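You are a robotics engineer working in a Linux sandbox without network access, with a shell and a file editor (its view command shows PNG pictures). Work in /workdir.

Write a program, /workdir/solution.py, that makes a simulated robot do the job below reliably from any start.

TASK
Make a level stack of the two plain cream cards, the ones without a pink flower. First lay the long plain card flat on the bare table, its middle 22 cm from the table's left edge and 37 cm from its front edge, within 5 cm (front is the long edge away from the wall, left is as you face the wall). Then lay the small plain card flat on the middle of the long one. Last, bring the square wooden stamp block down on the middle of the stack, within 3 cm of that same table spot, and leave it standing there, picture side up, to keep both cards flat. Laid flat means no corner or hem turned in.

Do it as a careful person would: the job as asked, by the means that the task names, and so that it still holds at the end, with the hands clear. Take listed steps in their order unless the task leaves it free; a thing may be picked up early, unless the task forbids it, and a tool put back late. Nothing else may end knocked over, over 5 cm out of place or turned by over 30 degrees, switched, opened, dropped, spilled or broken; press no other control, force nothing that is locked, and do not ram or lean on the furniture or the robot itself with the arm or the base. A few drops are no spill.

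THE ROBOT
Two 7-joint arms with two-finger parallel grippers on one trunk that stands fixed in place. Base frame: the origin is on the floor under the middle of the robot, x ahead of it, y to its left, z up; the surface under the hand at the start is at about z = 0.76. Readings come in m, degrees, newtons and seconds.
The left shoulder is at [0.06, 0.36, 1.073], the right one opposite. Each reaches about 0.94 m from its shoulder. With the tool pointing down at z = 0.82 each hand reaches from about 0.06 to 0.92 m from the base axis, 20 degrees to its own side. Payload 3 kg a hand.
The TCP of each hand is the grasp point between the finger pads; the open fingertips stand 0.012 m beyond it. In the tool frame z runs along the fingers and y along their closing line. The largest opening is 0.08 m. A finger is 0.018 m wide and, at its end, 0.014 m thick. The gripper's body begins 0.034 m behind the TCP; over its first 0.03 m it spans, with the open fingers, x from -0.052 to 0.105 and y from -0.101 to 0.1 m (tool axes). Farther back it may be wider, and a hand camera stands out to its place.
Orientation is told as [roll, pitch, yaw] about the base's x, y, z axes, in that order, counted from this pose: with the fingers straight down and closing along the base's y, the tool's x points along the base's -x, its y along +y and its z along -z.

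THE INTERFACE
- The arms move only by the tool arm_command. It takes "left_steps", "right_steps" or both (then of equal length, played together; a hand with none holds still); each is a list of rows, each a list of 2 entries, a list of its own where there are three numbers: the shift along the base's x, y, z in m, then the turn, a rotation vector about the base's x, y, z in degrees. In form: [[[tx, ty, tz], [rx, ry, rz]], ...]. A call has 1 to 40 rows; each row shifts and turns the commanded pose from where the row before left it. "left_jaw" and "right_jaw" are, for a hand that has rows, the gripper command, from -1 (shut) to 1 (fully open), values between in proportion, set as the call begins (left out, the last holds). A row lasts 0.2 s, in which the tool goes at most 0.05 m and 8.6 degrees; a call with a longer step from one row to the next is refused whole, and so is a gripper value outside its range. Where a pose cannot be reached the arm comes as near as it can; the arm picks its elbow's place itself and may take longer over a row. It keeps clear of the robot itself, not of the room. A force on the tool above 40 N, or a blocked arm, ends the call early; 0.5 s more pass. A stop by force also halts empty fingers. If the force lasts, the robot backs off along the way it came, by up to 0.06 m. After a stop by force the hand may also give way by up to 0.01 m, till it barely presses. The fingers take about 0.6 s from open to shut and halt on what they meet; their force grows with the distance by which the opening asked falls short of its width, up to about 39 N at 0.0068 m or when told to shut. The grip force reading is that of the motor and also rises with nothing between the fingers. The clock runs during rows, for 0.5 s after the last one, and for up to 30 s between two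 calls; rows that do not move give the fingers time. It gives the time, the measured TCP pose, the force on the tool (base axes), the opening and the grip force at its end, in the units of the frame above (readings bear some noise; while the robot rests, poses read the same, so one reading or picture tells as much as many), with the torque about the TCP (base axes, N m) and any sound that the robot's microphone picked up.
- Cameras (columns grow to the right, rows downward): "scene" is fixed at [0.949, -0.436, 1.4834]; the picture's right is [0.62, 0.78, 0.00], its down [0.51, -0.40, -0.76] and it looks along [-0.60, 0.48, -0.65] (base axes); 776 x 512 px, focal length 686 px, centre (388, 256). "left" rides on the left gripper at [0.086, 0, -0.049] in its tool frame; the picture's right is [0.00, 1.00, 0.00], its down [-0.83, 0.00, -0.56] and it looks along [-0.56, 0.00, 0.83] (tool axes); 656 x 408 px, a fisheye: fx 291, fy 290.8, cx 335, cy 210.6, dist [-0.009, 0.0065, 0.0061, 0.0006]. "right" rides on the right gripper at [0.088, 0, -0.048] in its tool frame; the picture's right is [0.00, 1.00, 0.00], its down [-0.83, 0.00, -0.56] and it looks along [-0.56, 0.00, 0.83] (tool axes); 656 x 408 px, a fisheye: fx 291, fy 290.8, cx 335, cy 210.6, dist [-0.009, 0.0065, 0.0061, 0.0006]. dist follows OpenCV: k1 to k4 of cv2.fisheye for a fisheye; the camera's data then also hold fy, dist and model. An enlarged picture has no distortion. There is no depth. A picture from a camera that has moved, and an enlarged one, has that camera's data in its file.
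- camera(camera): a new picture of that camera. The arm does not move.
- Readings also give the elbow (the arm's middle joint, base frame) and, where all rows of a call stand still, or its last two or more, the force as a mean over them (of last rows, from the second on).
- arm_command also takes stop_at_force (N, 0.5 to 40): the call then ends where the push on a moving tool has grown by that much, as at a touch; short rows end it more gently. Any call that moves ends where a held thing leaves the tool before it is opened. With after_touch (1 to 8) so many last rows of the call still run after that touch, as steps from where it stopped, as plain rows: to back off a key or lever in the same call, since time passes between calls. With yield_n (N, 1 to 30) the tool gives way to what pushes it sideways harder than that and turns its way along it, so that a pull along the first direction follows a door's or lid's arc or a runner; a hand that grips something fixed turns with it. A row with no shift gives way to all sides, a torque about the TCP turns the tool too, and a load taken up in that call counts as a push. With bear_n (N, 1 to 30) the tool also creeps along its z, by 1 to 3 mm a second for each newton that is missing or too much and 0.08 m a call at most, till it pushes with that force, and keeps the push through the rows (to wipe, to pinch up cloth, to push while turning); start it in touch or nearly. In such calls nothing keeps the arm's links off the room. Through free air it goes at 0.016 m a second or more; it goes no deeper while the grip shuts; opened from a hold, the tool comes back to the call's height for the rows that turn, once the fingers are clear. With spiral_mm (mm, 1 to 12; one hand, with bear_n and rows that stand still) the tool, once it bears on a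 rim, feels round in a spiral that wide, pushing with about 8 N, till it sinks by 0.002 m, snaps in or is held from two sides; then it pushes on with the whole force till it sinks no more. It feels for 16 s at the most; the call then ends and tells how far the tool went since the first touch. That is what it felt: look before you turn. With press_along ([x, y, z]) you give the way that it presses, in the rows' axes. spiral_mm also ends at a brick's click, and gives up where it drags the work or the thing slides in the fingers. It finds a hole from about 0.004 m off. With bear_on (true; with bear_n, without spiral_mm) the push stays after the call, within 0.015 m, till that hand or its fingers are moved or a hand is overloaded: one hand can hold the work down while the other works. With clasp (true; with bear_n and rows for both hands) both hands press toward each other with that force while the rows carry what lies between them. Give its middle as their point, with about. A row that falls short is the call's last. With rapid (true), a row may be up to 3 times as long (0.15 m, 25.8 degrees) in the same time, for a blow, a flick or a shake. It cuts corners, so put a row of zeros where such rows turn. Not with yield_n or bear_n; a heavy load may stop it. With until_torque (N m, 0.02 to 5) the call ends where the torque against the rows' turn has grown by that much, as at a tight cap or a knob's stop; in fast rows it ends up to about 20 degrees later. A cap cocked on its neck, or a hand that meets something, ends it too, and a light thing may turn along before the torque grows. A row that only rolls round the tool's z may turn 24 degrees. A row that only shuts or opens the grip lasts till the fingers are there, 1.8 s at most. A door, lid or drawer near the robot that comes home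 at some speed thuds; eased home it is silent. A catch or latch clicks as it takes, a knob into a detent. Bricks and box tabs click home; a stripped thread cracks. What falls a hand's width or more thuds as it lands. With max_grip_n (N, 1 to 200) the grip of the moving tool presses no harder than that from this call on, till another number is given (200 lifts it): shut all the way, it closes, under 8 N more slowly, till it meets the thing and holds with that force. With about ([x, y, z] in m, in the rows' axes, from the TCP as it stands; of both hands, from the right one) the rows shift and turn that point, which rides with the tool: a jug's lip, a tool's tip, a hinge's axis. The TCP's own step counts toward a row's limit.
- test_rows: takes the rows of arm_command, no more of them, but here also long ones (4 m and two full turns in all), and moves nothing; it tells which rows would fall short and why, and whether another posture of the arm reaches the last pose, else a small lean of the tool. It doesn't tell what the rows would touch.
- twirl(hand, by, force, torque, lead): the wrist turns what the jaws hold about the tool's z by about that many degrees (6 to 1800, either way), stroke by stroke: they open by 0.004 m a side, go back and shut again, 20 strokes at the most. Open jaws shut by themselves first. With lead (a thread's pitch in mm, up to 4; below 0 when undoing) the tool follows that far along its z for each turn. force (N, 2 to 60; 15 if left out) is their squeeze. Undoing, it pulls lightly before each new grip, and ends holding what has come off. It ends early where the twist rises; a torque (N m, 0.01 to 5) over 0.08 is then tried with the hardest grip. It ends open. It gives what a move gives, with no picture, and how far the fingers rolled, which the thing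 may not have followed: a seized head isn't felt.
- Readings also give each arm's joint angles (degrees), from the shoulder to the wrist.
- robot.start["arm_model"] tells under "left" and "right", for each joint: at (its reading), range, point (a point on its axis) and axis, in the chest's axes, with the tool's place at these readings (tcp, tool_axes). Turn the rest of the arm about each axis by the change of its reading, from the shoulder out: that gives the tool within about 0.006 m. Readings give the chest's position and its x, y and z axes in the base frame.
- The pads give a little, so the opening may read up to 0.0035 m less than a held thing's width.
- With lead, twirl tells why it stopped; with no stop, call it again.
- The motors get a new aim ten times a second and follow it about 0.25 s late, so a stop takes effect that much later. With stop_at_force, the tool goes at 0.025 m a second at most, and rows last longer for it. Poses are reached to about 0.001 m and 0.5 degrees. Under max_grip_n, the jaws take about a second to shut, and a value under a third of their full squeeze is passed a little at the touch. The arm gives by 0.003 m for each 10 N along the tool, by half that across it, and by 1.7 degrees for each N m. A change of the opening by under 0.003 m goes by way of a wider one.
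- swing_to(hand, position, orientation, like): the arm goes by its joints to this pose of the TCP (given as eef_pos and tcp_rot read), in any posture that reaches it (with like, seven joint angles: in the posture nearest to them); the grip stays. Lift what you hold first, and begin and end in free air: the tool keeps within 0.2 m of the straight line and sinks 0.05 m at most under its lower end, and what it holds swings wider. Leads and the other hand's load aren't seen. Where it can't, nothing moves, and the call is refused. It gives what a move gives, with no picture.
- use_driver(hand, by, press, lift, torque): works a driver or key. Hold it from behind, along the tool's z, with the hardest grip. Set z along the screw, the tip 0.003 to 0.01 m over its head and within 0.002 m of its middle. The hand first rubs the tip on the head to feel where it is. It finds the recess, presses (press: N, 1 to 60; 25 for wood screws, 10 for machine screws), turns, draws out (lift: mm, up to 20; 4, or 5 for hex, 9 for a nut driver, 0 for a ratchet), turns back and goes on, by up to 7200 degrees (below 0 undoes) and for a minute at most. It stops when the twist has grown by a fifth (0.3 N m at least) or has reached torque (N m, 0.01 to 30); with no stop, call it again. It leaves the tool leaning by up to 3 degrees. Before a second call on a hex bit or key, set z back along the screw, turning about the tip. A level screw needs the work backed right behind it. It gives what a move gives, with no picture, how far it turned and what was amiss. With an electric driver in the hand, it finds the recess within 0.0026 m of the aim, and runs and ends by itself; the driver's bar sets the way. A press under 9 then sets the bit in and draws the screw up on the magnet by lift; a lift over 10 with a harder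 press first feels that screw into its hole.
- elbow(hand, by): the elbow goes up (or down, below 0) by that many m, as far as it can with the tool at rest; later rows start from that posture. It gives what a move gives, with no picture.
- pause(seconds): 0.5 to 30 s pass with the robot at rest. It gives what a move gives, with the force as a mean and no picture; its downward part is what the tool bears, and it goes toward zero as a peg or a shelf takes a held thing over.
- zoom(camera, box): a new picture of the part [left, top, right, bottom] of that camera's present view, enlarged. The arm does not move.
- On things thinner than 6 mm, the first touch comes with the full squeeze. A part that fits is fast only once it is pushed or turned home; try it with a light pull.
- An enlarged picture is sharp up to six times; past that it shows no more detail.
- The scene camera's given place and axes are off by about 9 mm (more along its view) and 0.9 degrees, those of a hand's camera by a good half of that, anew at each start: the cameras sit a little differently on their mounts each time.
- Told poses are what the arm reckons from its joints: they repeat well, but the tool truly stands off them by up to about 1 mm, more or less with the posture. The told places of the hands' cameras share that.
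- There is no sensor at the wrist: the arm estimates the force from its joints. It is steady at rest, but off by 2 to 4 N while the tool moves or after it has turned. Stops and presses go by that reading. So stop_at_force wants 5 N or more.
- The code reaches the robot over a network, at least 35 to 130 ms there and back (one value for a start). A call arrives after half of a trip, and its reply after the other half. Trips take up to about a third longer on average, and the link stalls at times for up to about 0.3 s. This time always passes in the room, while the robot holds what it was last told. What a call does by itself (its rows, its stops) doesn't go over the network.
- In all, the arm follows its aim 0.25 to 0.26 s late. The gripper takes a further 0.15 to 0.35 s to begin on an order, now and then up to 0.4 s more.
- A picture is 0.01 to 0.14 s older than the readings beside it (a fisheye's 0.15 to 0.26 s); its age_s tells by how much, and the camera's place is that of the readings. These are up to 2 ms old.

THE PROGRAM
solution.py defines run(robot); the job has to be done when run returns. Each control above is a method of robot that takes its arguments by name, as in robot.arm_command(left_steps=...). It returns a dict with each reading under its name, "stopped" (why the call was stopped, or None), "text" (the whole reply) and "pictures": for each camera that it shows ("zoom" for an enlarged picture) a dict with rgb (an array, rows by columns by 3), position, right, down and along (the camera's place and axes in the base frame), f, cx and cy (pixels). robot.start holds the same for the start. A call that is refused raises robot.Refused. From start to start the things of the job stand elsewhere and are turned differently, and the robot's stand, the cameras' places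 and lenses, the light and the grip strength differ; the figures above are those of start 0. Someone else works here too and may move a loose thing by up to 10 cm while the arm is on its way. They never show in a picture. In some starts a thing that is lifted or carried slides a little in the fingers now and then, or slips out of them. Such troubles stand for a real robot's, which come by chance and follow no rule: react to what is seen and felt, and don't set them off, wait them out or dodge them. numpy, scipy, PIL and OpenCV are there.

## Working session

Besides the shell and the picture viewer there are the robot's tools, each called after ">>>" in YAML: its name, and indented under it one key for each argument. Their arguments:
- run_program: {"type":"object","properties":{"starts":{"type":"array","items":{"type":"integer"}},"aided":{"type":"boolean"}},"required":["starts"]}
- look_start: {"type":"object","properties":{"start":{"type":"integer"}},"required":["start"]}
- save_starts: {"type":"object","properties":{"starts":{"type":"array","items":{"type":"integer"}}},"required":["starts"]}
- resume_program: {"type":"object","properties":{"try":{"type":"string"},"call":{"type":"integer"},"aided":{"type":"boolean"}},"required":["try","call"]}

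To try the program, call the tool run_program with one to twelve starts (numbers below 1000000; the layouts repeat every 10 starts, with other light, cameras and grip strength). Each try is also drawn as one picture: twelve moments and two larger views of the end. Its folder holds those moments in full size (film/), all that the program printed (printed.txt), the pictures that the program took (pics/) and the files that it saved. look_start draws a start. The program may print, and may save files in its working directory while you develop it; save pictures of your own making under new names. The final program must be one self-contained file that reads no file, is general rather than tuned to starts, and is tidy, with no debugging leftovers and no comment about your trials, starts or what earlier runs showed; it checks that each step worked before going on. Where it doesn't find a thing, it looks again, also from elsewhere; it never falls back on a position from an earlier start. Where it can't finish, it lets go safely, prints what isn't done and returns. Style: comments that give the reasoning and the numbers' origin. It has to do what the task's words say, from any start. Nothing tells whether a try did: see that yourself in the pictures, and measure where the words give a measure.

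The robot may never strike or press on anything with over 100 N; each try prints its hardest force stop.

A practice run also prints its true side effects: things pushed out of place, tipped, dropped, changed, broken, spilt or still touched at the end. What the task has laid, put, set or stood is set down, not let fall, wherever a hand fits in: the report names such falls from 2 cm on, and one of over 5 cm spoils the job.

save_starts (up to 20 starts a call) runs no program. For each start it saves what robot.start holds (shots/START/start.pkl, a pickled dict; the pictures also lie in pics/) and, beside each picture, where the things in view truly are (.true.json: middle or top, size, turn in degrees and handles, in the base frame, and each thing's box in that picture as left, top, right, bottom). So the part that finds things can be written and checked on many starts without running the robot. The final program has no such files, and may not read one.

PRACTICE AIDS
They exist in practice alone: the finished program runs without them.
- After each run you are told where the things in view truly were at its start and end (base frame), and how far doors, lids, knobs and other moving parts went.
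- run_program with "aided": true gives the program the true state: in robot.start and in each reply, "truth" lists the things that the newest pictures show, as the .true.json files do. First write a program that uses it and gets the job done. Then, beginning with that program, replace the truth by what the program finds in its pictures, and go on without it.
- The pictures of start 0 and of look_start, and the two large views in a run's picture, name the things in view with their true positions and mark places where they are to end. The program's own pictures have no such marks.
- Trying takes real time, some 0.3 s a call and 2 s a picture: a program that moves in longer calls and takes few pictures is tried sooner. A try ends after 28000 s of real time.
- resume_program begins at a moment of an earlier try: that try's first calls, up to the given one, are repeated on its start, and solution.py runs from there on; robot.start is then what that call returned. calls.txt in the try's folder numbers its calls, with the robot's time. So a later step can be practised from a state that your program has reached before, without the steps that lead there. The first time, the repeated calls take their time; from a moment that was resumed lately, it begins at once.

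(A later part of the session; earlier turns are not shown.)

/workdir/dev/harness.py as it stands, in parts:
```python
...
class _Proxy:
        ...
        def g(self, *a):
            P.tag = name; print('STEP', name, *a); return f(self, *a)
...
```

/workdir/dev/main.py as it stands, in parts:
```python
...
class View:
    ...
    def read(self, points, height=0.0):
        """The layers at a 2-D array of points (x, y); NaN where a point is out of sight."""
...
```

```bash
cd /workdir && cat runs/016_start10/log.txt | cut -c1-220
```

```text
  #1 t=1.8 r n=6 p=[0.3598, -0.2502, 0.9999] r=[0.1, 20.0, 0.2] F=[0.8, -1.9, -0.4] w=0.0801 g=0.0 
  #2 camera right
STEP measure_table
  #3 t=4.4 r n=9 p=[0.3799, -0.5945, 0.9998] r=[0.1, 20.0, -0.2] F=[-0.8, -0.1, 0.5] w=0.0801 g=0.1 
  #4 t=6.2 l n=6 p=[0.3595, 0.2502, 1.0003] r=[-0.2, 20.1, -0.1] F=[0.8, -1.0, -1.8] w=0.0801 g=0.1 
  #5 camera left
      TABLE [0.21  0.403 0.213] 1.0 [1.  3.9]
      SEE ok stamp reach=0.35 s=1.00 p=[ 0.285 -0.383 18.816] err=[2.3 4.8 0.8] 
      SEE ok long card reach=0.35 s=1.00 p=[0.369 0.027 2.51 ] err=[-1.3 -3.1  0.5] 
      SEE ok small card reach=0.35 s=1.00 p=[ 0.349 -0.131 -6.462] err=[-0.5 -1.1  0.4] 
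STEP calibrate
  #6 t=10.3 l n=9 p=[0.3586, 0.0091, 0.9304] r=[0.3, 0.0, 60.2] F=[-2.3, 1.0, 0.6] w=0.0801 g=0.1 
  #7 camera left
      SEE ok long card reach=0.13 s=1.00 p=[0.369 0.03  2.278] err=[-1.5  0.1  0.3] 
  #8 t=14.7 l n=17 p=[0.3588, 0.0479, 0.9294] r=[0.0, 0.0, -60.2] F=[2.4, -2.4, 0.4] w=0.0801 g=0.1 
  #9 camera left
      SEE ok long card reach=0.13 s=1.00 p=[0.373 0.031 2.488] err=[2.8 0.9 0.5] 
  #10 t=17.6 l n=10 p=[0.3524, 0.0301, 0.9313] r=[0.1, 30.0, 0.2] F=[1.3, -0.4, -0.9] w=0.0801 g=0.2 
  #11 camera left
      SEE ok long card reach=0.13 s=1.00 p=[0.371 0.032 2.295] err=[1.2 2.4 0.3] 
  #12 t=19.7 l n=5 p=[0.3514, 0.0321, 0.8799] r=[0.0, -0.3, 0.1] F=[1.0, -0.1, 0.9] w=0.0801 g=0.0 
  #13 camera left
      SEE ok long card reach=0.13 s=1.00 p=[0.371 0.031 2.452] err=[1.  1.5 0.5] 
      MOUNT [ 1.48 -1.2  -2.75 -0.08 -0.07 -0.5 ] 4
STEP measure_table
  #14 t=22.1 l n=7 p=[0.3597, 0.2506, 0.9999] r=[-0.3, 20.3, -0.2] F=[-0.1, -0.5, -0.1] w=0.0801 g=0.1 
  #15 camera left
      TABLE [ 0.214  0.4   -0.315] 1.0 [ 2.4 -2.4]
STEP lay_long
  #16 t=24.7 l n=7 p=[0.3512, 0.0304, 0.8799] r=[0.4, -0.2, 2.5] F=[-0.5, -0.5, 0.6] w=0.0801 g=0.1 
  #17 camera left
      SEE ok long card reach=0.13 s=1.00 p=[0.371 0.029 1.901] err=[ 1.3 -0.6 -0.1] 
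  #18 t=26.7 l n=2 p=[0.3715, 0.0291, 0.8068] r=[-0.2, 0.0, 1.7] F=[-1.0, 0.0, -0.1] w=0.0499 g=0.0 
  #19 t=28.6 l n=6 p=[0.3714, 0.0294, 0.7772] r=[-0.1, 0.0, 2.2] F=[1.4, 0.0, 0.3] w=0.0499 g=0.0 
  #20 t=30.9 l n=22 p=[0.3715, 0.029, 0.7733] r=[-0.1, 0.0, 2.2] F=[-0.5, -0.1, 0.8] w=0.0499 g=0.0 stopped in row 8 (left hand): the force on the tool changed by as much as was asked; the comman
  #21 camera left
      SEE ok long card reach=0.01 s=0.85 p=[0.37  0.029 1.905] err=[-0.4 -0.3 -0.1] 
  #22 t=33.2 l n=7 p=[0.3716, 0.0288, 0.7732] r=[0.0, 0.0, 2.2] F=[-2.0, 0.7, 8.2] w=0.0502 g=0.3 
  #23 t=39.6 l n=29 p=[0.5835, 0.1762, 0.7732] r=[0.0, -0.1, -0.5] F=[-0.9, -1.4, 4.9] w=0.0499 g=0.3 
  #24 t=41.2 l n=5 p=[0.5829, 0.1774, 0.8201] r=[0.0, -0.1, -0.4] F=[0.1, -0.3, -0.5] w=0.0499 g=0.1 
  #25 t=42.8 l n=4 p=[0.5839, 0.1757, 0.8801] r=[-0.3, 20.1, -0.7] F=[1.2, -0.1, -0.6] w=0.0801 g=0.0 
  #26 camera left
      SEE ok long card reach=0.13 s=1.00 p=[ 0.583  0.177 -0.83 ] err=[ 1.4 -0.6 -0.2] 
      SEE NO small card reach=0.13 s=0.61 p=[ 0.641  0.162 -0.397] err=[290.8 292.5   6.5] 
STEP lay_small
  #27 t=46.0 l n=10 p=[0.3291, -0.1286, 0.8805] r=[0.0, 0.0, -6.3] F=[0.0, -0.9, 0.9] w=0.0801 g=0.1 
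  #28 camera left
      SEE ok small card reach=0.13 s=1.00 p=[ 0.351 -0.131 -7.115] err=[ 0.7 -1.  -0.2] 
  #29 t=47.5 l n=2 p=[0.3507, -0.1305, 0.8074] r=[0.1, 0.1, -7.2] F=[-0.2, -1.2, 0.4] w=0.0759 g=0.1 
  #30 t=49.6 l n=7 p=[0.3505, -0.1316, 0.7766] r=[0.1, 0.0, -7.2] F=[1.1, 1.9, 1.8] w=0.0759 g=0.0 
  #31 t=52.5 l n=21 p=[0.3509, -0.1316, 0.7721] r=[0.1, 0.0, -7.2] F=[-0.3, -0.4, 0.0] w=0.0759 g=0.1 stopped in row 12 (left hand): the force on the tool changed by as much as was asked; the comma
  #32 camera left
      SEE ok small card reach=0.01 s=1.00 p=[ 0.351 -0.131 -6.939] err=[ 0.5 -1.5 -0. ] 
  #33 t=56.0 l n=6 p=[0.351, -0.1318, 0.7721] r=[0.1, 0.0, -7.2] F=[0.0, -0.5, -0.2] w=0.0611 g=1.3 
  #34 t=57.4 l n=4 p=[0.3507, -0.1313, 0.7844] r=[0.1, 0.0, -7.2] F=[-0.4, -1.2, -1.5] w=0.0611 g=1.8 
  #35 t=62.0 l n=20 p=[0.582, 0.1758, 0.784] r=[0.0, 0.1, -0.8] F=[-1.1, -0.8, -1.9] w=0.0611 g=1.7 
  #36 t=63.5 l n=4 p=[0.5822, 0.1766, 0.7744] r=[0.1, 0.0, -0.8] F=[-0.8, -0.6, -1.7] w=0.0611 g=1.7 
  #37 t=65.3 l n=4 p=[0.5822, 0.1766, 0.7744] r=[0.1, 0.0, -0.8] F=[-0.8, -0.3, -1.5] w=0.0801 g=0.1 
  #38 t=66.7 l n=4 p=[0.5828, 0.1766, 0.8221] r=[0.1, 0.0, -0.8] F=[-0.4, -1.0, -1.9] w=0.0801 g=0.1 
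  #39 t=68.1 l n=4 p=[0.5822, 0.1763, 0.8805] r=[-0.1, 20.0, -0.6] F=[0.1, -1.2, -1.9] w=0.0801 g=0.0 
  #40 camera left
      SEE ok long card reach=0.13 s=1.00 p=[ 0.582  0.177 -0.86 ] err=[ 0.3 -0.7 -0.2] 
      SEE ok small card reach=0.13 s=1.00 p=[ 0.58   0.176 -0.775] err=[-0.3 -0.7  0.4] 
STEP move_stamp [ 0.58099583  0.17640776 -0.77477373]
  #41 t=71.8 l n=12 p=[0.3792, 0.5945, 0.9997] r=[0.0, 19.8, -0.2] F=[-0.2, -0.3, -2.9] w=0.0801 g=0.1 
  #42 t=73.8 r n=7 p=[0.2852, -0.3832, 0.88] r=[-0.4, 33.6, 18.4] F=[0.5, -1.0, 1.4] w=0.0801 g=0.0 
  #43 camera right
      SEE ok stamp reach=0.13 s=1.00 p=[ 0.28  -0.388 18.351] err=[-2.9  0.2  0.4] 
  #44 t=75.6 r n=3 p=[0.2796, -0.3875, 0.8101] r=[0.2, 33.5, 18.7] F=[0.8, 0.5, 1.2] w=0.0801 g=0.1 
  #45 camera right
      SEE ok stamp reach=0.01 s=1.00 p=[ 0.279 -0.388 18.557] err=[-3.6 -0.4  0.6] 
  #46 t=77.8 r n=7 p=[0.2807, -0.3875, 0.7797] r=[0.1, 33.0, 18.6] F=[-0.1, -0.2, 0.5] w=0.0801 g=0.0 
  #47 t=80.2 r n=6 p=[0.2806, -0.3875, 0.7799] r=[0.1, 33.1, 18.5] F=[-0.2, 0.3, 0.1] w=0.0476 g=32.2 
  #48 t=81.8 r n=5 p=[0.2805, -0.3878, 0.7989] r=[0.1, 33.0, 18.5] F=[0.3, -0.8, -1.2] w=0.0476 g=32.1 
  #49 t=84.9 r n=12 p=[0.4098, -0.2012, 0.7988] r=[-0.2, 33.5, -0.4] F=[-2.0, -0.4, -0.3] w=0.0476 g=32.0 
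  #50 t=89.9 r n=27 p=[0.4104, -0.2015, 0.7798] r=[-0.2, 33.5, -0.4] F=[0.8, 1.6, 1.0] w=0.0476 g=32.1 stopped in row 22 (right hand): the force on the tool changed by as much as was asked; the comm
  #51 t=91.5 r n=4 p=[0.4104, -0.2015, 0.7798] r=[-0.2, 33.5, -0.4] F=[1.1, 1.8, 0.4] w=0.0796 g=0.0 
  #52 t=92.9 r n=4 p=[0.4099, -0.2016, 0.8229] r=[-0.2, 33.4, -0.4] F=[1.8, -0.3, 0.9] w=0.0796 g=0.1 
  #53 t=94.3 r n=3 p=[0.4105, -0.2016, 0.8791] r=[0.4, 33.4, -0.1] F=[1.5, -0.4, 0.6] w=0.0796 g=0.2 
  #54 camera right
      SEE ok stamp reach=0.13 s=1.00 p=[ 0.41  -0.2   -0.249] err=[-1.7  1.5 -0.2] 
STEP move_stamp [ 0.58099583  0.17640776 -0.77477373]
  #55 t=97.6 r n=11 p=[0.3806, -0.5937, 1.0005] r=[-0.3, 20.1, -0.5] F=[0.3, 1.2, -1.7] w=0.0796 g=0.0 
  #56 t=102.2 l n=19 p=[0.4103, -0.2015, 0.8791] r=[0.1, 0.0, -0.3] F=[-1.3, -1.5, -1.6] w=0.0801 g=0.0 
  #57 camera left
      SEE ok stamp reach=0.13 s=1.00 p=[ 0.413 -0.203 -0.714] err=[ 0.7 -0.9 -0.7] 
  #58 t=103.9 l n=3 p=[0.4125, -0.203, 0.8073] r=[0.2, 0.0, -0.7] F=[-2.0, -0.3, -1.0] w=0.0801 g=0.0 
  #59 camera left
      SEE ok stamp reach=0.01 s=1.00 p=[ 0.413 -0.204  1.195] err=[ 1.1 -2.   1.2] 
  #60 t=106.1 l n=7 p=[0.4129, -0.2027, 0.7769] r=[-0.3, 0.0, -0.7] F=[1.4, -1.0, -0.1] w=0.0801 g=0.0 
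  #61 t=108.5 l n=6 p=[0.4128, -0.2026, 0.7768] r=[-0.3, 0.0, -0.7] F=[0.7, -0.8, -0.1] w=0.0476 g=32.3 
  #62 t=110.2 l n=5 p=[0.4123, -0.2029, 0.7959] r=[-0.3, 0.0, -0.7] F=[0.9, -0.9, -1.0] w=0.0476 g=31.8 
  #63 t=115.0 l n=21 p=[0.5806, 0.1771, 0.7958] r=[0.1, 0.0, -0.4] F=[-0.3, -2.2, -0.4] w=0.0476 g=31.6 
  #64 t=120.0 l n=26 p=[0.5812, 0.1773, 0.778] r=[0.1, 0.0, -0.4] F=[1.2, 1.0, 0.7] w=0.0476 g=32.0 stopped in row 22 (left hand): the force on the tool changed by as much as was asked; the comma
  #65 t=121.8 l n=4 p=[0.58, 0.1773, 0.778] r=[0.1, 0.0, -0.4] F=[0.9, 0.9, -0.2] w=0.0796 g=0.0 
  #66 t=123.2 l n=4 p=[0.5808, 0.1773, 0.8217] r=[0.1, 0.0, -0.4] F=[1.1, 1.8, -1.1] w=0.0796 g=0.1 
  #67 t=124.7 l n=4 p=[0.5797, 0.1772, 0.88] r=[0.0, 20.0, -0.5] F=[1.8, 0.5, -1.2] w=0.0796 g=0.0 
  #68 camera left
      SEE ok stamp reach=0.13 s=0.96 p=[ 0.58   0.177 -1.386] err=[ 1.2 -1.1 -1.4] 
      SEE ok long card reach=0.13 s=1.00 p=[ 0.583  0.176 -1.036] err=[ 1.1 -1.1 -0.1] 
      SEE ok small card reach=0.13 s=0.96 p=[ 0.581  0.176 -0.607] err=[0.1 0.2 0.5] 
Done: both cards are stacked at the spot, and the stamp stands on them.
STEP withdraw
  #69 t=128.3 l n=12 p=[0.3786, 0.5944, 0.9998] r=[-0.2, 20.1, -0.2] F=[2.0, 1.3, -0.6] w=0.0796 g=0.1 
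TRUTH {'long card': [0.582, 0.177, -0.928], 'small card': [0.581, 0.176, -1.146], 'stamp': [0.579, 0.178, 90.0]} [0.58, 0.18, 0.76]
```

View /workdir/runs/016_start10/film.png

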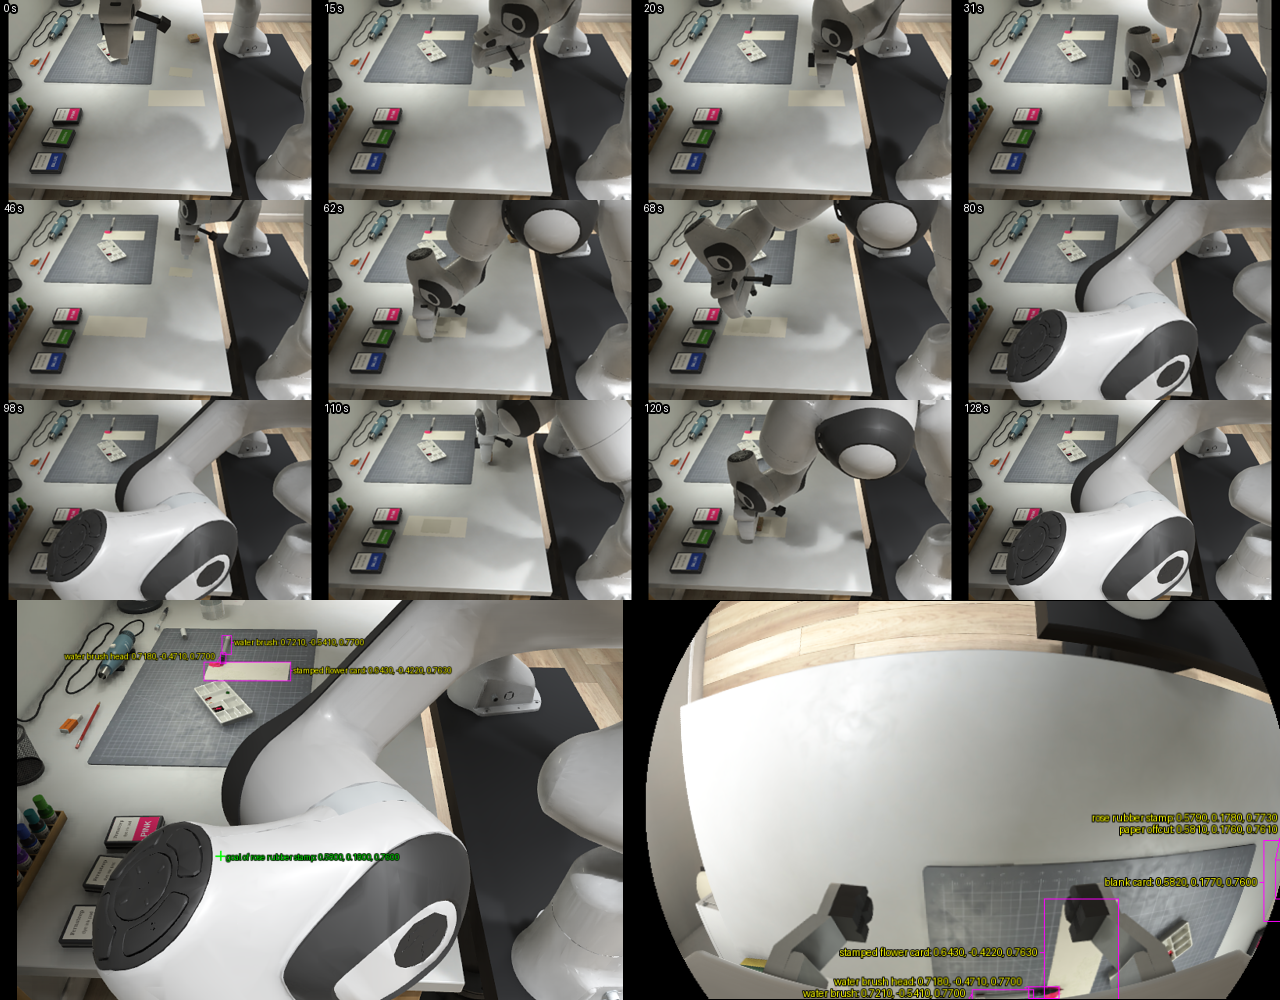

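```bash
cd /workdir && cat > dev/sum.py <<'E'
import sys,glob,re,ast,numpy as np
for pat in sys.argv[1:]:
  for d in sorted(glob.glob(f'runs/{pat}*')):
    try: L=open(d+'/log.txt').read().splitlines()
    except FileNotFoundError: print(d,'no log'); continue
    steps=[l.split()[1] for l in L if l.startswith('STEP')]
    ab={'measure_table':'T','calibrate':'C','lay_long':'L','lay_small':'S','move_stamp':'M','withdraw':'W'}
    tr=[l for l in L if l.startswith('TRUTH')][0]
    i=tr.index('}'); T=ast.literal_eval(tr[6:i+1]); g=ast.literal_eval(tr[i+1:].strip())
    e=lambda n: '?' if T[n] is None or g is None else '%.0f'%(1000*np.hypot(T[n][0]-g[0],T[n][1]-g[1]))
    print(d[5:],''.join(ab.get(s,s) for s in steps),'err',e('long card'),e('small card'),e('stamp'), [l[:150] for l in L if l.startswith(('Done','Stopped','The left'))][-1:][0][:5] if any(l.startswith('Done') for l in L) else [l for l in L if l.startswith(('Stopped','Traceback'))])
    for l in L:
        if 'BAD' in l or 'MISS' in l or 'SHORT' in l or 'MOUNT None' in l or 'Error' in l or l.startswith('!!') or (l.startswith('  #') and 'stopped' in l and 'changed by as much' not in l): print('    ',l.strip()[:230])
E
python dev/sum.py 016
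```

```text
016_start10 TCTLSMMW err 4 4 2 Done:
016_start19 TCTLSMMW err 2 2 1 Done:
```

>>> run_program:
  starts: [11,12,13,14,15,16,17,18]
  aided: true

```text
start 11: the program ran to its end; ended at 97 s after 54 calls; force stops 0; side effects: none; picture: runs/017_start11/film.png
truly, at the start (base frame, m): blank card middle [0.42, 0.08, 0.76], its own corners [[0.311, 0.12, 0.76], [0.314, 0.032, 0.76], [0.529, 0.039, 0.76], [0.526, 0.128, 0.76]], 100% lying open; table left side top [0.63, 0.23, 0.76], turned -90.0 degrees; paper offcut middle [0.4, -0.08, 0.76], its own corners [[0.354, -0.044, 0.76], [0.347, -0.104, 0.76], [0.446, -0.116, 0.76], [0.453, -0.056, 0.76]], 100% lying open; rose rubber stamp middle [0.351, -0.195, 0.771], turned 66.0 degrees; blue ink pad lid middle [0.812, 0.385, 0.774], turned -88.0 degrees; blue ink pad middle [0.812, 0.385, 0.767], turned -88.0 degrees; porcelain palette middle [0.729, -0.216, 0.771], turned -55.0 degrees; green ink pad lid middle [0.812, 0.29, 0.774], turned -94.0 degrees; green ink pad middle [0.812, 0.29, 0.767], turned -94.0 degrees; cutting mat middle [0.751, -0.3, 0.761], turned -90.0 degrees; pink ink pad lid middle [0.812, 0.195, 0.774], turned -87.0 degrees; stamped flower card middle [0.693, -0.372, 0.763], its own corners [[0.585, -0.328, 0.763], [0.586, -0.417, 0.763], [0.802, -0.415, 0.763], [0.801, -0.327, 0.763]], 100% lying open; pink ink pad middle [0.812, 0.195, 0.767], turned -87.0 degrees; white lamp head middle [0.846, 0.084, 1.188], turned to -0.0 degrees (shut 0.0, open 35.0)
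truly, at the end (base frame, m): blank card middle [0.629, 0.229, 0.76], its own corners [[0.521, 0.274, 0.76], [0.521, 0.185, 0.76], [0.737, 0.185, 0.76], [0.737, 0.273, 0.76]], 100% lying open; table left side top [0.63, 0.23, 0.76], turned -90.0 degrees; paper offcut middle [0.629, 0.23, 0.761], its own corners [[0.579, 0.259, 0.761], [0.579, 0.199, 0.761], [0.679, 0.2, 0.761], [0.679, 0.26, 0.761]], 100% lying open; rose rubber stamp middle [0.629, 0.228, 0.773], turned 91.0 degrees
truly, parts that move: white lamp head turns from 0 (shut) to 35 (open) degrees: -0 at the start, -0 to -0 on the way, -0 at the end

start 12: the program ran to its end; ended at 195 s after 169 calls; force stops 0; side effects: none; picture: runs/017_start12/film.png
truly, at the start (base frame, m): blank card middle [0.37, -0.02, 0.76], its own corners [[0.261, 0.02, 0.76], [0.264, -0.068, 0.76], [0.479, -0.061, 0.76], [0.476, 0.028, 0.76]], 100% lying open; table left side top [0.58, 0.13, 0.76], turned -90.0 degrees; paper offcut middle [0.35, -0.18, 0.76], its own corners [[0.304, -0.144, 0.76], [0.297, -0.204, 0.76], [0.396, -0.216, 0.76], [0.403, -0.156, 0.76]], 100% lying open; rose rubber stamp middle [0.355, -0.335, 0.771], turned 117.0 degrees; porcelain palette middle [0.679, -0.316, 0.771], turned -55.0 degrees; green ink pad lid middle [0.762, 0.19, 0.774], turned -94.0 degrees; pink ink pad lid middle [0.762, 0.095, 0.774], turned -87.0 degrees; green ink pad middle [0.762, 0.19, 0.767], turned -94.0 degrees; pink ink pad middle [0.762, 0.095, 0.767], turned -87.0 degrees; blue ink pad lid middle [0.762, 0.285, 0.774], turned -88.0 degrees; blue ink pad middle [0.762, 0.285, 0.767], turned -88.0 degrees; cutting mat middle [0.701, -0.4, 0.761], turned -90.0 degrees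; stamped flower card middle [0.643, -0.472, 0.763], its own corners [[0.535, -0.428, 0.763], [0.536, -0.517, 0.763], [0.752, -0.515, 0.763], [0.751, -0.427, 0.763]], 100% lying open; blue ink cap middle [0.925, 0.144, 0.822], turned -97.0 degrees; purple ink cap middle [0.925, 0.178, 0.822], turned -88.0 degrees; teal ink cap middle [0.925, 0.11, 0.822], turned -82.0 degrees
truly, at the end (base frame, m): blank card middle [0.579, 0.127, 0.76], its own corners [[0.471, 0.172, 0.76], [0.471, 0.083, 0.76], [0.687, 0.083, 0.76], [0.687, 0.171, 0.76]], 100% lying open; table left side top [0.58, 0.13, 0.76], turned -90.0 degrees; paper offcut middle [0.579, 0.127, 0.761], its own corners [[0.529, 0.157, 0.761], [0.529, 0.097, 0.761], [0.629, 0.098, 0.761], [0.629, 0.158, 0.761]], 100% lying open; rose rubber stamp middle [0.332, -0.273, 0.771], turned 116.0 degrees; stamped flower card middle [0.643, -0.472, 0.763], its own corners [[0.535, -0.428, 0.763], [0.536, -0.517, 0.763], [0.752, -0.515, 0.763], [0.751, -0.427, 0.763]], 100% lying open; water brush middle [0.721, -0.591, 0.77], turned -178.0 degrees; water brush head middle [0.718, -0.521, 0.77], turned -178.0 degrees; water brush tuft middle [0.717, -0.49, 0.77], turned to 0.0 degrees (shut 0.0, open 65.0); cutting mat middle [0.701, -0.4, 0.761], turned -90.0 degrees
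truly, parts that move: water brush tuft turns from 0 (shut) to 65 (open) degrees: 0 at the start, 0 to 0 on the way, 0 at the end

start 13: the program ran to its end; ended at 191 s after 173 calls; force stops 0; side effects: none; picture: runs/017_start13/film.png
truly, at the start (base frame, m): blank card middle [0.37, -0.07, 0.76], its own corners [[0.261, -0.03, 0.76], [0.264, -0.118, 0.76], [0.479, -0.11, 0.76], [0.476, -0.022, 0.76]], 100% lying open; table left side top [0.58, 0.08, 0.76], turned -90.0 degrees; paper offcut middle [0.35, -0.23, 0.76], its own corners [[0.304, -0.194, 0.76], [0.297, -0.254, 0.76], [0.396, -0.266, 0.76], [0.403, -0.206, 0.76]], 100% lying open; rose rubber stamp middle [0.359, -0.367, 0.771], turned -149.0 degrees; green ink pad lid middle [0.762, 0.14, 0.774], turned -94.0 degrees; blue ink pad lid middle [0.762, 0.235, 0.774], turned -88.0 degrees; green ink pad middle [0.762, 0.14, 0.767], turned -94.0 degrees; blue ink pad middle [0.762, 0.235, 0.767], turned -88.0 degrees; pink ink pad lid middle [0.762, 0.045, 0.774], turned -87.0 degrees; porcelain palette middle [0.679, -0.365, 0.771], turned -55.0 degrees; pink ink pad middle [0.762, 0.045, 0.767], turned -87.0 degrees; white lamp head middle [0.796, -0.066, 1.188], turned to -0.0 degrees (shut 0.0, open 35.0); yellow ink cap middle [0.925, 0.196, 0.822], turned -98.0 degrees; orange ink cap middle [0.925, 0.162, 0.822], turned -85.0 degrees; red ink cap middle [0.925, 0.23, 0.822], turned -84.0 degrees; purple ink cap middle [0.925, 0.128, 0.822], turned -88.0 degrees
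truly, at the end (base frame, m): blank card middle [0.578, 0.075, 0.76], its own corners [[0.47, 0.119, 0.76], [0.47, 0.03, 0.76], [0.686, 0.032, 0.76], [0.686, 0.12, 0.76]], 100% lying open; table left side top [0.58, 0.08, 0.76], turned -90.0 degrees; paper offcut middle [0.578, 0.075, 0.761], its own corners [[0.528, 0.104, 0.761], [0.528, 0.044, 0.761], [0.628, 0.045, 0.761], [0.628, 0.105, 0.761]], 100% lying open; rose rubber stamp middle [0.372, -0.315, 0.771], turned -158.0 degrees; stamped flower card middle [0.643, -0.521, 0.763], its own corners [[0.535, -0.478, 0.763], [0.536, -0.567, 0.763], [0.752, -0.565, 0.763], [0.751, -0.476, 0.763]], 100% lying open; water brush head middle [0.719, -0.571, 0.77], turned -178.0 degrees; water brush middle [0.721, -0.641, 0.77], turned -178.0 degrees; cutting mat middle [0.701, -0.45, 0.761], turned -90.0 degrees; porcelain palette middle [0.679, -0.365, 0.771], turned -55.0 degrees
truly, parts that move: white lamp head turns from 0 (shut) to 35 (open) degrees: -0 at the start, -0 to -0 on the way, -0 at the end; water brush tuft turns from 0 (shut) to 65 (open) degrees: 0 at the start, 0 to 0 on the way, 0 at the end

start 14: the program ran to its end; ended at 170 s after 106 calls; force stops 0; side effects: none; picture: runs/017_start14/film.png
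truly, at the start (base frame, m): blank card middle [0.37, 0.03, 0.76], its own corners [[0.261, 0.07, 0.76], [0.264, -0.018, 0.76], [0.479, -0.011, 0.76], [0.476, 0.078, 0.76]], 100% lying open; table left side top [0.58, 0.18, 0.76], turned -90.0 degrees; paper offcut middle [0.35, -0.13, 0.76], its own corners [[0.304, -0.094, 0.76], [0.297, -0.154, 0.76], [0.396, -0.166, 0.76], [0.403, -0.106, 0.76]], 100% lying open; rose rubber stamp middle [0.423, -0.442, 0.771], turned -9.0 degrees; porcelain palette middle [0.679, -0.266, 0.771], turned -55.0 degrees; white lamp head middle [0.796, 0.034, 1.188], turned to -0.0 degrees (shut 0.0, open 35.0); stamped flower card middle [0.643, -0.422, 0.763], its own corners [[0.535, -0.378, 0.763], [0.536, -0.467, 0.763], [0.752, -0.465, 0.763], [0.751, -0.377, 0.763]], 100% lying open; cutting mat middle [0.701, -0.35, 0.761], turned -90.0 degrees; green ink pad lid middle [0.762, 0.24, 0.774], turned -94.0 degrees; green ink pad middle [0.762, 0.24, 0.767], turned -94.0 degrees; pink ink pad lid middle [0.762, 0.145, 0.774], turned -87.0 degrees; blue ink pad lid middle [0.762, 0.335, 0.774], turned -88.0 degrees; pink ink pad middle [0.762, 0.145, 0.767], turned -87.0 degrees; blue ink pad middle [0.762, 0.335, 0.767], turned -88.0 degrees
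truly, at the end (base frame, m): blank card middle [0.582, 0.177, 0.76], its own corners [[0.474, 0.222, 0.76], [0.474, 0.133, 0.76], [0.69, 0.133, 0.76], [0.69, 0.222, 0.76]], 100% lying open; table left side top [0.58, 0.18, 0.76], turned -90.0 degrees; paper offcut middle [0.583, 0.178, 0.761], its own corners [[0.533, 0.208, 0.761], [0.533, 0.148, 0.761], [0.633, 0.148, 0.761], [0.633, 0.208, 0.761]], 100% lying open; rose rubber stamp middle [0.582, 0.178, 0.773], turned 0.0 degrees; stamped flower card middle [0.643, -0.422, 0.763], its own corners [[0.535, -0.378, 0.763], [0.536, -0.467, 0.763], [0.752, -0.465, 0.763], [0.751, -0.377, 0.763]], 100% lying open; water brush middle [0.721, -0.541, 0.77], turned -178.0 degrees; water brush head middle [0.718, -0.471, 0.77], turned -178.0 degrees
truly, parts that move: white lamp head turns from 0 (shut) to 35 (open) degrees: -0 at the start, -0 to -0 on the way, -0 at the end; water brush tuft turns from 0 (shut) to 65 (open) degrees: 0 at the start, 0 to 0 on the way, 0 at the end

start 15: the program ran to its end; ended at 96 s after 54 calls; force stops 0; side effects: none; picture: runs/017_start15/film.png
truly, at the start (base frame, m): blank card middle [0.42, 0.08, 0.76], its own corners [[0.311, 0.12, 0.76], [0.314, 0.032, 0.76], [0.529, 0.039, 0.76], [0.526, 0.128, 0.76]], 100% lying open; table left side top [0.63, 0.23, 0.76], turned -90.0 degrees; paper offcut middle [0.4, -0.08, 0.76], its own corners [[0.354, -0.044, 0.76], [0.347, -0.104, 0.76], [0.446, -0.116, 0.76], [0.453, -0.056, 0.76]], 100% lying open; rose rubber stamp middle [0.287, -0.27, 0.771], turned 0.0 degrees; blue ink pad lid middle [0.812, 0.385, 0.774], turned -88.0 degrees; blue ink pad middle [0.812, 0.385, 0.767], turned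 -88.0 degrees; green ink pad lid middle [0.812, 0.29, 0.774], turned -94.0 degrees; green ink pad middle [0.812, 0.29, 0.767], turned -94.0 degrees; porcelain palette middle [0.729, -0.216, 0.771], turned -55.0 degrees; pink ink pad lid middle [0.812, 0.195, 0.774], turned -87.0 degrees; white lamp head middle [0.846, 0.084, 1.188], turned to -0.0 degrees (shut 0.0, open 35.0); pink ink pad middle [0.812, 0.195, 0.767], turned -87.0 degrees; cutting mat middle [0.751, -0.3, 0.761], turned -90.0 degrees; stamped flower card middle [0.693, -0.372, 0.763], its own corners [[0.585, -0.328, 0.763], [0.586, -0.417, 0.763], [0.802, -0.415, 0.763], [0.801, -0.327, 0.763]], 100% lying open
truly, at the end (base frame, m): blank card middle [0.629, 0.23, 0.76], its own corners [[0.521, 0.274, 0.76], [0.521, 0.186, 0.76], [0.737, 0.186, 0.76], [0.737, 0.274, 0.76]], 100% lying open; table left side top [0.63, 0.23, 0.76], turned -90.0 degrees; paper offcut middle [0.629, 0.231, 0.761], its own corners [[0.579, 0.261, 0.761], [0.579, 0.201, 0.761], [0.678, 0.201, 0.761], [0.679, 0.261, 0.761]], 100% lying open; rose rubber stamp middle [0.628, 0.234, 0.773], turned 1.0 degrees
truly, parts that move: white lamp head turns from 0 (shut) to 35 (open) degrees: -0 at the start, -0 to -0 on the way, -0 at the end

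start 16: the program ran to its end; ended at 228 s after 179 calls; force stops 0; side effects: none; picture: runs/017_start16/film.png
truly, at the start (base frame, m): blank card middle [0.42, -0.02, 0.76], its own corners [[0.311, 0.02, 0.76], [0.314, -0.068, 0.76], [0.529, -0.061, 0.76], [0.526, 0.028, 0.76]], 100% lying open; table left side top [0.63, 0.13, 0.76], turned -90.0 degrees; paper offcut middle [0.4, -0.18, 0.76], its own corners [[0.354, -0.144, 0.76], [0.347, -0.204, 0.76], [0.446, -0.216, 0.76], [0.453, -0.156, 0.76]], 100% lying open; rose rubber stamp middle [0.293, -0.375, 0.771], turned -132.0 degrees; green ink pad lid middle [0.812, 0.19, 0.774], turned -94.0 degrees; porcelain palette middle [0.729, -0.316, 0.771], turned -55.0 degrees; green ink pad middle [0.812, 0.19, 0.767], turned -94.0 degrees; blue ink pad lid middle [0.812, 0.285, 0.774], turned -88.0 degrees; blue ink pad middle [0.812, 0.285, 0.767], turned -88.0 degrees; pink ink pad lid middle [0.812, 0.095, 0.774], turned -87.0 degrees; pink ink pad middle [0.812, 0.095, 0.767], turned -87.0 degrees; cutting mat middle [0.751, -0.4, 0.761], turned -90.0 degrees; stamped flower card middle [0.693, -0.472, 0.763], its own corners [[0.585, -0.428, 0.763], [0.586, -0.517, 0.763], [0.802, -0.515, 0.763], [0.801, -0.427, 0.763]], 100% lying open; white lamp head middle [0.846, -0.016, 1.188], turned to -0.0 degrees (shut 0.0, open 35.0); orange ink cap middle [0.975, 0.212, 0.822], turned -85.0 degrees; purple ink cap middle [0.975, 0.178, 0.822], turned -88.0 degrees
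truly, at the end (base frame, m): blank card middle [0.628, 0.131, 0.76], its own corners [[0.52, 0.175, 0.76], [0.52, 0.087, 0.76], [0.736, 0.086, 0.76], [0.736, 0.174, 0.76]], 100% lying open; table left side top [0.63, 0.13, 0.76], turned -90.0 degrees; paper offcut middle [0.629, 0.131, 0.761], its own corners [[0.579, 0.161, 0.761], [0.579, 0.1, 0.761], [0.678, 0.101, 0.761], [0.678, 0.161, 0.761]], 100% lying open; rose rubber stamp middle [0.381, -0.13, 0.771], turned -90.0 degrees; stamped flower card middle [0.693, -0.472, 0.763], its own corners [[0.585, -0.428, 0.763], [0.586, -0.517, 0.763], [0.802, -0.515, 0.763], [0.801, -0.427, 0.763]], 100% lying open
truly, parts that move: white lamp head turns from 0 (shut) to 35 (open) degrees: -0 at the start, -0 to -0 on the way, -0 at the end

start 17: the program ran to its end; ended at 124 s after 69 calls; force stops 0; side effects: none; picture: runs/017_start17/film.png
truly, at the start (base frame, m): blank card middle [0.37, 0.03, 0.76], its own corners [[0.261, 0.07, 0.76], [0.264, -0.018, 0.76], [0.479, -0.011, 0.76], [0.476, 0.078, 0.76]], 100% lying open; table left side top [0.58, 0.18, 0.76], turned -90.0 degrees; paper offcut middle [0.35, -0.13, 0.76], its own corners [[0.304, -0.094, 0.76], [0.297, -0.154, 0.76], [0.396, -0.166, 0.76], [0.403, -0.106, 0.76]], 100% lying open; rose rubber stamp middle [0.339, -0.44, 0.771], turned 38.0 degrees; pink ink pad lid middle [0.762, 0.145, 0.774], turned -87.0 degrees; green ink pad lid middle [0.762, 0.24, 0.774], turned -94.0 degrees; pink ink pad middle [0.762, 0.145, 0.767], turned -87.0 degrees; green ink pad middle [0.762, 0.24, 0.767], turned -94.0 degrees; white lamp head middle [0.796, 0.034, 1.188], turned to -0.0 degrees (shut 0.0, open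 35.0); blue ink pad lid middle [0.762, 0.335, 0.774], turned -88.0 degrees; blue ink pad middle [0.762, 0.335, 0.767], turned -88.0 degrees; porcelain palette middle [0.679, -0.266, 0.771], turned -55.0 degrees; cutting mat middle [0.701, -0.35, 0.761], turned -90.0 degrees; stamped flower card middle [0.643, -0.422, 0.763], its own corners [[0.535, -0.378, 0.763], [0.536, -0.467, 0.763], [0.752, -0.465, 0.763], [0.751, -0.377, 0.763]], 100% lying open; blue ink cap middle [0.925, 0.194, 0.822], turned -97.0 degrees; teal ink cap middle [0.925, 0.16, 0.822], turned -82.0 degrees
truly, at the end (base frame, m): blank card middle [0.578, 0.179, 0.76], its own corners [[0.471, 0.224, 0.76], [0.47, 0.135, 0.76], [0.686, 0.134, 0.76], [0.687, 0.222, 0.76]], 100% lying open; table left side top [0.58, 0.18, 0.76], turned -90.0 degrees; paper offcut middle [0.577, 0.178, 0.761], its own corners [[0.528, 0.209, 0.761], [0.527, 0.149, 0.761], [0.627, 0.148, 0.761], [0.628, 0.208, 0.761]], 100% lying open; rose rubber stamp middle [0.579, 0.178, 0.773], turned 89.0 degrees; stamped flower card middle [0.643, -0.422, 0.763], its own corners [[0.535, -0.378, 0.763], [0.536, -0.467, 0.763], [0.752, -0.465, 0.763], [0.751, -0.377, 0.763]], 100% lying open; water brush middle [0.721, -0.541, 0.77], turned -178.0 degrees; water brush head middle [0.718, -0.471, 0.77], turned -178.0 degrees
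truly, parts that move: white lamp head turns from 0 (shut) to 35 (open) degrees: -0 at the start, -0 to -0 on the way, -0 at the end

start 18: the program ran to its end; ended at 122 s after 73 calls; force stops 0; side effects: none; picture: runs/017_start18/film.png
truly, at the start (base frame, m): blank card middle [0.37, 0.13, 0.76], its own corners [[0.261, 0.17, 0.76], [0.264, 0.082, 0.76], [0.479, 0.089, 0.76], [0.476, 0.178, 0.76]], 100% lying open; table left side top [0.58, 0.28, 0.76], turned -90.0 degrees; paper offcut middle [0.35, -0.03, 0.76], its own corners [[0.304, 0.006, 0.76], [0.297, -0.054, 0.76], [0.396, -0.066, 0.76], [0.403, -0.006, 0.76]], 100% lying open; rose rubber stamp middle [0.232, -0.219, 0.771], turned -10.0 degrees; porcelain palette middle [0.679, -0.166, 0.771], turned -55.0 degrees; cutting mat middle [0.701, -0.25, 0.761], turned -90.0 degrees; stamped flower card middle [0.643, -0.322, 0.763], its own corners [[0.535, -0.278, 0.763], [0.536, -0.367, 0.763], [0.752, -0.365, 0.763], [0.751, -0.277, 0.763]], 100% lying open; green ink pad lid middle [0.762, 0.34, 0.774], turned -94.0 degrees
truly, at the end (base frame, m): blank card middle [0.579, 0.278, 0.76], its own corners [[0.471, 0.323, 0.76], [0.47, 0.235, 0.76], [0.686, 0.232, 0.76], [0.687, 0.32, 0.76]], 100% lying open; table left side top [0.58, 0.28, 0.76], turned -90.0 degrees; paper offcut middle [0.575, 0.277, 0.761], its own corners [[0.526, 0.308, 0.761], [0.525, 0.248, 0.761], [0.625, 0.246, 0.761], [0.626, 0.306, 0.761]], 100% lying open; rose rubber stamp middle [0.579, 0.276, 0.773], turned 0.0 degrees; water brush middle [0.721, -0.441, 0.77], turned -178.0 degrees; stamped flower card middle [0.643, -0.322, 0.763], its own corners [[0.535, -0.278,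 0.763], [0.536, -0.367, 0.763], [0.752, -0.365, 0.763], [0.751, -0.277, 0.763]], 100% lying open
```

```bash
cd /workdir && python dev/sum.py 017 | cut -c1-260 | head -70
```

```text
017_start11 TCTLSMW err 1 1 2 Done:
017_start12 TCTLSMMMMMMMMMMMMMMMMMMW err 3 2 473 ['Stopped: it does not come right, however often it is done again. Not done: the stamp on the stack.']
     SEE NO stamp reach=0.01 s=0.54 p=[ 0.329 -0.273 24.638] err=[-2.9 -0.5 -1.4] MISS
     SEE NO stamp reach=0.01 s=0.58 p=[ 0.329 -0.274 26.092] err=[-2.7 -0.8  0.1] MISS
     SEE NO stamp reach=0.01 s=0.62 p=[ 0.329 -0.273 24.906] err=[-3.1 -0.1 -1.1] MISS
     SEE NO stamp reach=0.01 s=0.54 p=[ 0.329 -0.273 25.922] err=[-3.  -0.2 -0.1] MISS
     SEE NO stamp reach=0.01 s=0.58 p=[ 0.33  -0.274 26.964] err=[-2.4 -0.6  1. ] MISS
     SEE NO stamp reach=0.01 s=0.58 p=[ 0.329 -0.274 26.039] err=[-2.8 -0.6  0. ] MISS
     SEE NO stamp reach=0.01 s=0.58 p=[ 0.329 -0.274 25.913] err=[-3.  -0.9 -0.1] MISS
     SEE NO stamp reach=0.01 s=0.58 p=[ 0.329 -0.273 25.548] err=[-2.7 -0.4 -0.5] MISS
     SEE NO stamp reach=0.01 s=0.58 p=[ 0.329 -0.274 26.805] err=[-3.2 -1.2  0.8] MISS
     SEE NO stamp reach=0.01 s=0.58 p=[ 0.329 -0.273 26.061] err=[-2.8 -0.3  0.1] MISS
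     SEE NO stamp reach=0.01 s=0.58 p=[ 0.329 -0.273 26.161] err=[-3.3  0.1  0.2] MISS
     SEE NO stamp reach=0.01 s=0.58 p=[ 0.329 -0.274 26.909] err=[-2.6 -0.5  0.9] MISS
     SEE NO stamp reach=0.01 s=0.58 p=[ 0.329 -0.274 27.038] err=[-2.6 -1.   1. ] MISS
     SEE NO stamp reach=0.01 s=0.58 p=[ 0.329 -0.273 26.522] err=[-2.7 -0.   0.5] MISS
     SEE NO stamp reach=0.01 s=0.54 p=[ 0.329 -0.273 26.719] err=[-2.8 -0.3  0.7] MISS
     SEE NO stamp reach=0.01 s=0.54 p=[ 0.33  -0.274 26.999] err=[-1.9 -0.7  1. ] MISS
     SEE NO stamp reach=0.01 s=0.58 p=[ 0.329 -0.273 25.893] err=[-3.1 -0.1 -0.1] MISS
017_start13 TCTLSMMMMMMMMMMMMMMMMMMW err 5 6 446 ['Stopped: it does not come right, however often it is done again. Not done: the stamp on the stack.']
     #49 t=84.3 r n=10 p=[0.3912, -0.2347, 0.7975] r=[-0.2, 16.9, 8.0] F=[0.1, -0.1, 0.4] w=0.0 g=19.4 stopped in row 9 (right hand): the held thing left the tool; the commanded pose is now the meas
     SEE NO stamp reach=0.01 s=0.71 p=[ 0.37  -0.317 22.417] err=[-2.  -1.8  0.4] MISS
     SEE NO stamp reach=0.01 s=0.67 p=[ 0.371 -0.317 22.081] err=[-1.4 -1.7  0.1] MISS
     SEE NO stamp reach=0.01 s=0.67 p=[ 0.37  -0.317 22.408] err=[-1.8 -1.9  0.4] MISS
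     SEE NO stamp reach=0.01 s=0.67 p=[ 0.37  -0.317 22.027] err=[-1.7 -2.2  0. ] MISS
     SEE NO stamp reach=0.01 s=0.67 p=[ 0.37  -0.317 21.825] err=[-1.6 -1.7 -0.2] MISS
     SEE NO stamp reach=0.01 s=0.67 p=[ 0.37  -0.317 21.002] err=[-2.2 -1.8 -1. ] MISS
     SEE NO stamp reach=0.01 s=0.67 p=[ 0.371 -0.317 21.151] err=[-1.4 -2.  -0.8] MISS
     SEE NO stamp reach=0.01 s=0.67 p=[ 0.37  -0.317 21.891] err=[-1.9 -2.2 -0.1] MISS
     SEE NO stamp reach=0.01 s=0.67 p=[ 0.37  -0.317 22.091] err=[-1.7 -1.7  0.1] MISS
     SEE NO stamp reach=0.01 s=0.67 p=[ 0.37  -0.317 21.966] err=[-1.8 -2.1 -0. ] MISS
     SEE NO stamp reach=0.01 s=0.67 p=[ 0.37  -0.317 21.247] err=[-2.  -2.1 -0.8] MISS
     SEE NO stamp reach=0.01 s=0.67 p=[ 0.37  -0.317 21.926] err=[-1.8 -1.7 -0.1] MISS
     SEE NO stamp reach=0.01 s=0.67 p=[ 0.37  -0.317 21.54 ] err=[-1.8 -1.9 -0.5] MISS
     SEE NO stamp reach=0.01 s=0.67 p=[ 0.37  -0.318 22.813] err=[-2.4 -2.6  0.8] MISS
     SEE NO stamp reach=0.01 s=0.67 p=[ 0.37  -0.317 21.929] err=[-2.  -1.9 -0.1] MISS
     SEE NO stamp reach=0.01 s=0.71 p=[ 0.37  -0.317 22.723] err=[-1.5 -2.   0.7] MISS
     SEE NO stamp reach=0.01 s=0.67 p=[ 0.37  -0.317 22.088] err=[-1.5 -1.7  0.1] MISS
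017_start14 TCTLSMMMMMMW err 3 4 3 Done:
     #49 t=84.2 r n=12 p=[0.4147, -0.3079, 0.7957] r=[-0.1, 1.0, -3.8] F=[0.5, 0.9, -0.5] w=0.0 g=21.0 stopped in row 8 (right hand): the held thing left the tool; the commanded pose is now the meas
     #74 t=124.4 l n=21 p=[0.477, -0.0502, 0.7962] r=[0.1, 0.0, -0.1] F=[-0.1, 0.9, -2.0] w=0.0 g=20.2 stopped in row 10 (left hand): the held thing left the tool; the commanded pose is now the meas
     SEE NO stamp reach=0.01 s=0.71 p=[ 0.44  -0.121  2.994] err=[-2.9  1.7  1. ] MISS
     SEE NO stamp reach=0.01 s=0.71 p=[ 0.44  -0.123  3.668] err=[-2.9  0.5  1.7] MISS
017_start15 TCTLSMW err 1 1 4 Done:
     SEE ok long card reach=0.35 s=0.79 p=[0.415 0.061 1.673] err=[ -4.7 -18.6  -0.3] BAD
017_start16 TCTLSSMMMMMMMMMMMMMMMMMW err 2 2 360 ['Stopped: it does not come right, however often it is done again. Not done: the stamp on the stack.']
     #33 t=58.7 l n=6 p=[0.4005, -0.1799, 0.7722] r=[0.1, -0.1, -6.9] F=[-1.7, -0.9, -0.9] w=0.072 g=0.0 stopped in row 6 (left hand): the held thing left the tool; the commanded pose is now the measu
     SEE NO stamp reach=0.01 s=0.62 p=[ 0.377 -0.129  2.757] err=[-4.2  0.9  2.8] MISS
     SEE NO stamp reach=0.01 s=0.62 p=[ 0.377 -0.129  3.45 ] err=[-3.9  0.6  3.5] MISS
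     SEE NO stamp reach=0.01 s=0.62 p=[ 0.376 -0.128  3.472] err=[-4.5  1.5  3.5] MISS
     SEE NO stamp reach=0.01 s=0.62 p=[ 0.377 -0.129  4.142] err=[-4.2  1.   4.1] MISS
     SEE NO stamp reach=0.01 s=0.67 p=[ 0.377 -0.129  1.73 ] err=[-4.2  1.4  1.7] MISS
     SEE NO stamp reach=0.01 s=0.62 p=[ 0.378 -0.129  4.907] err=[-3.4  0.7  4.9] MISS
     SEE NO stamp reach=0.01 s=0.62 p=[ 0.377 -0.129  4.489] err=[-3.8  0.8  4.5] MISS
     SEE NO stamp reach=0.01 s=0.67 p=[ 0.378 -0.129  2.171] err=[-3.2  0.9  2.2] MISS
     SEE NO stamp reach=0.01 s=0.62 p=[ 0.377 -0.129  2.909] err=[-3.6  1.2  2.9] MISS
     SEE NO stamp reach=0.01 s=0.62 p=[ 0.376 -0.13   2.465] err=[-4.6  0.3  2.5] MISS
     SEE NO stamp reach=0.01 s=0.62 p=[ 0.377 -0.129  3.775] err=[-4.2  0.8  3.8] MISS
     SEE NO stamp reach=0.01 s=0.67 p=[ 0.377 -0.129  1.664] err=[-4.   0.6  1.7] MISS
     SEE NO stamp reach=0.01 s=0.62 p=[ 0.377 -0.129  3.265] err=[-3.6  0.8  3.3] MISS
     SEE NO stamp reach=0.01 s=0.67 p=[ 0.377 -0.128  1.95 ] err=[-4.   2.2  1.9] MISS
     SEE NO stamp reach=0.01 s=0.62 p=[ 0.377 -0.129  4.383] err=[-3.9  1.   4.4] MISS
     SEE NO stamp reach=0.01 s=0.67 p=[ 0.378 -0.129  1.636] err=[-3.5  1.1  1.6] MISS
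017_start17 TCTLSMMW err 2 3 2 Done:
017_start18 TCTLSMMMW err 3 5 4 Done:
     #55 t=92.6 l n=31 p=[0.5531, 0.2316, 0.7966] r=[-0.3, -0.1, -3.1] F=[-0.5, -0.8, -0.6] w=0.0 g=19.7 stopped in row 30 (left hand): the held thing left the tool; the commanded pose is now the meas
```

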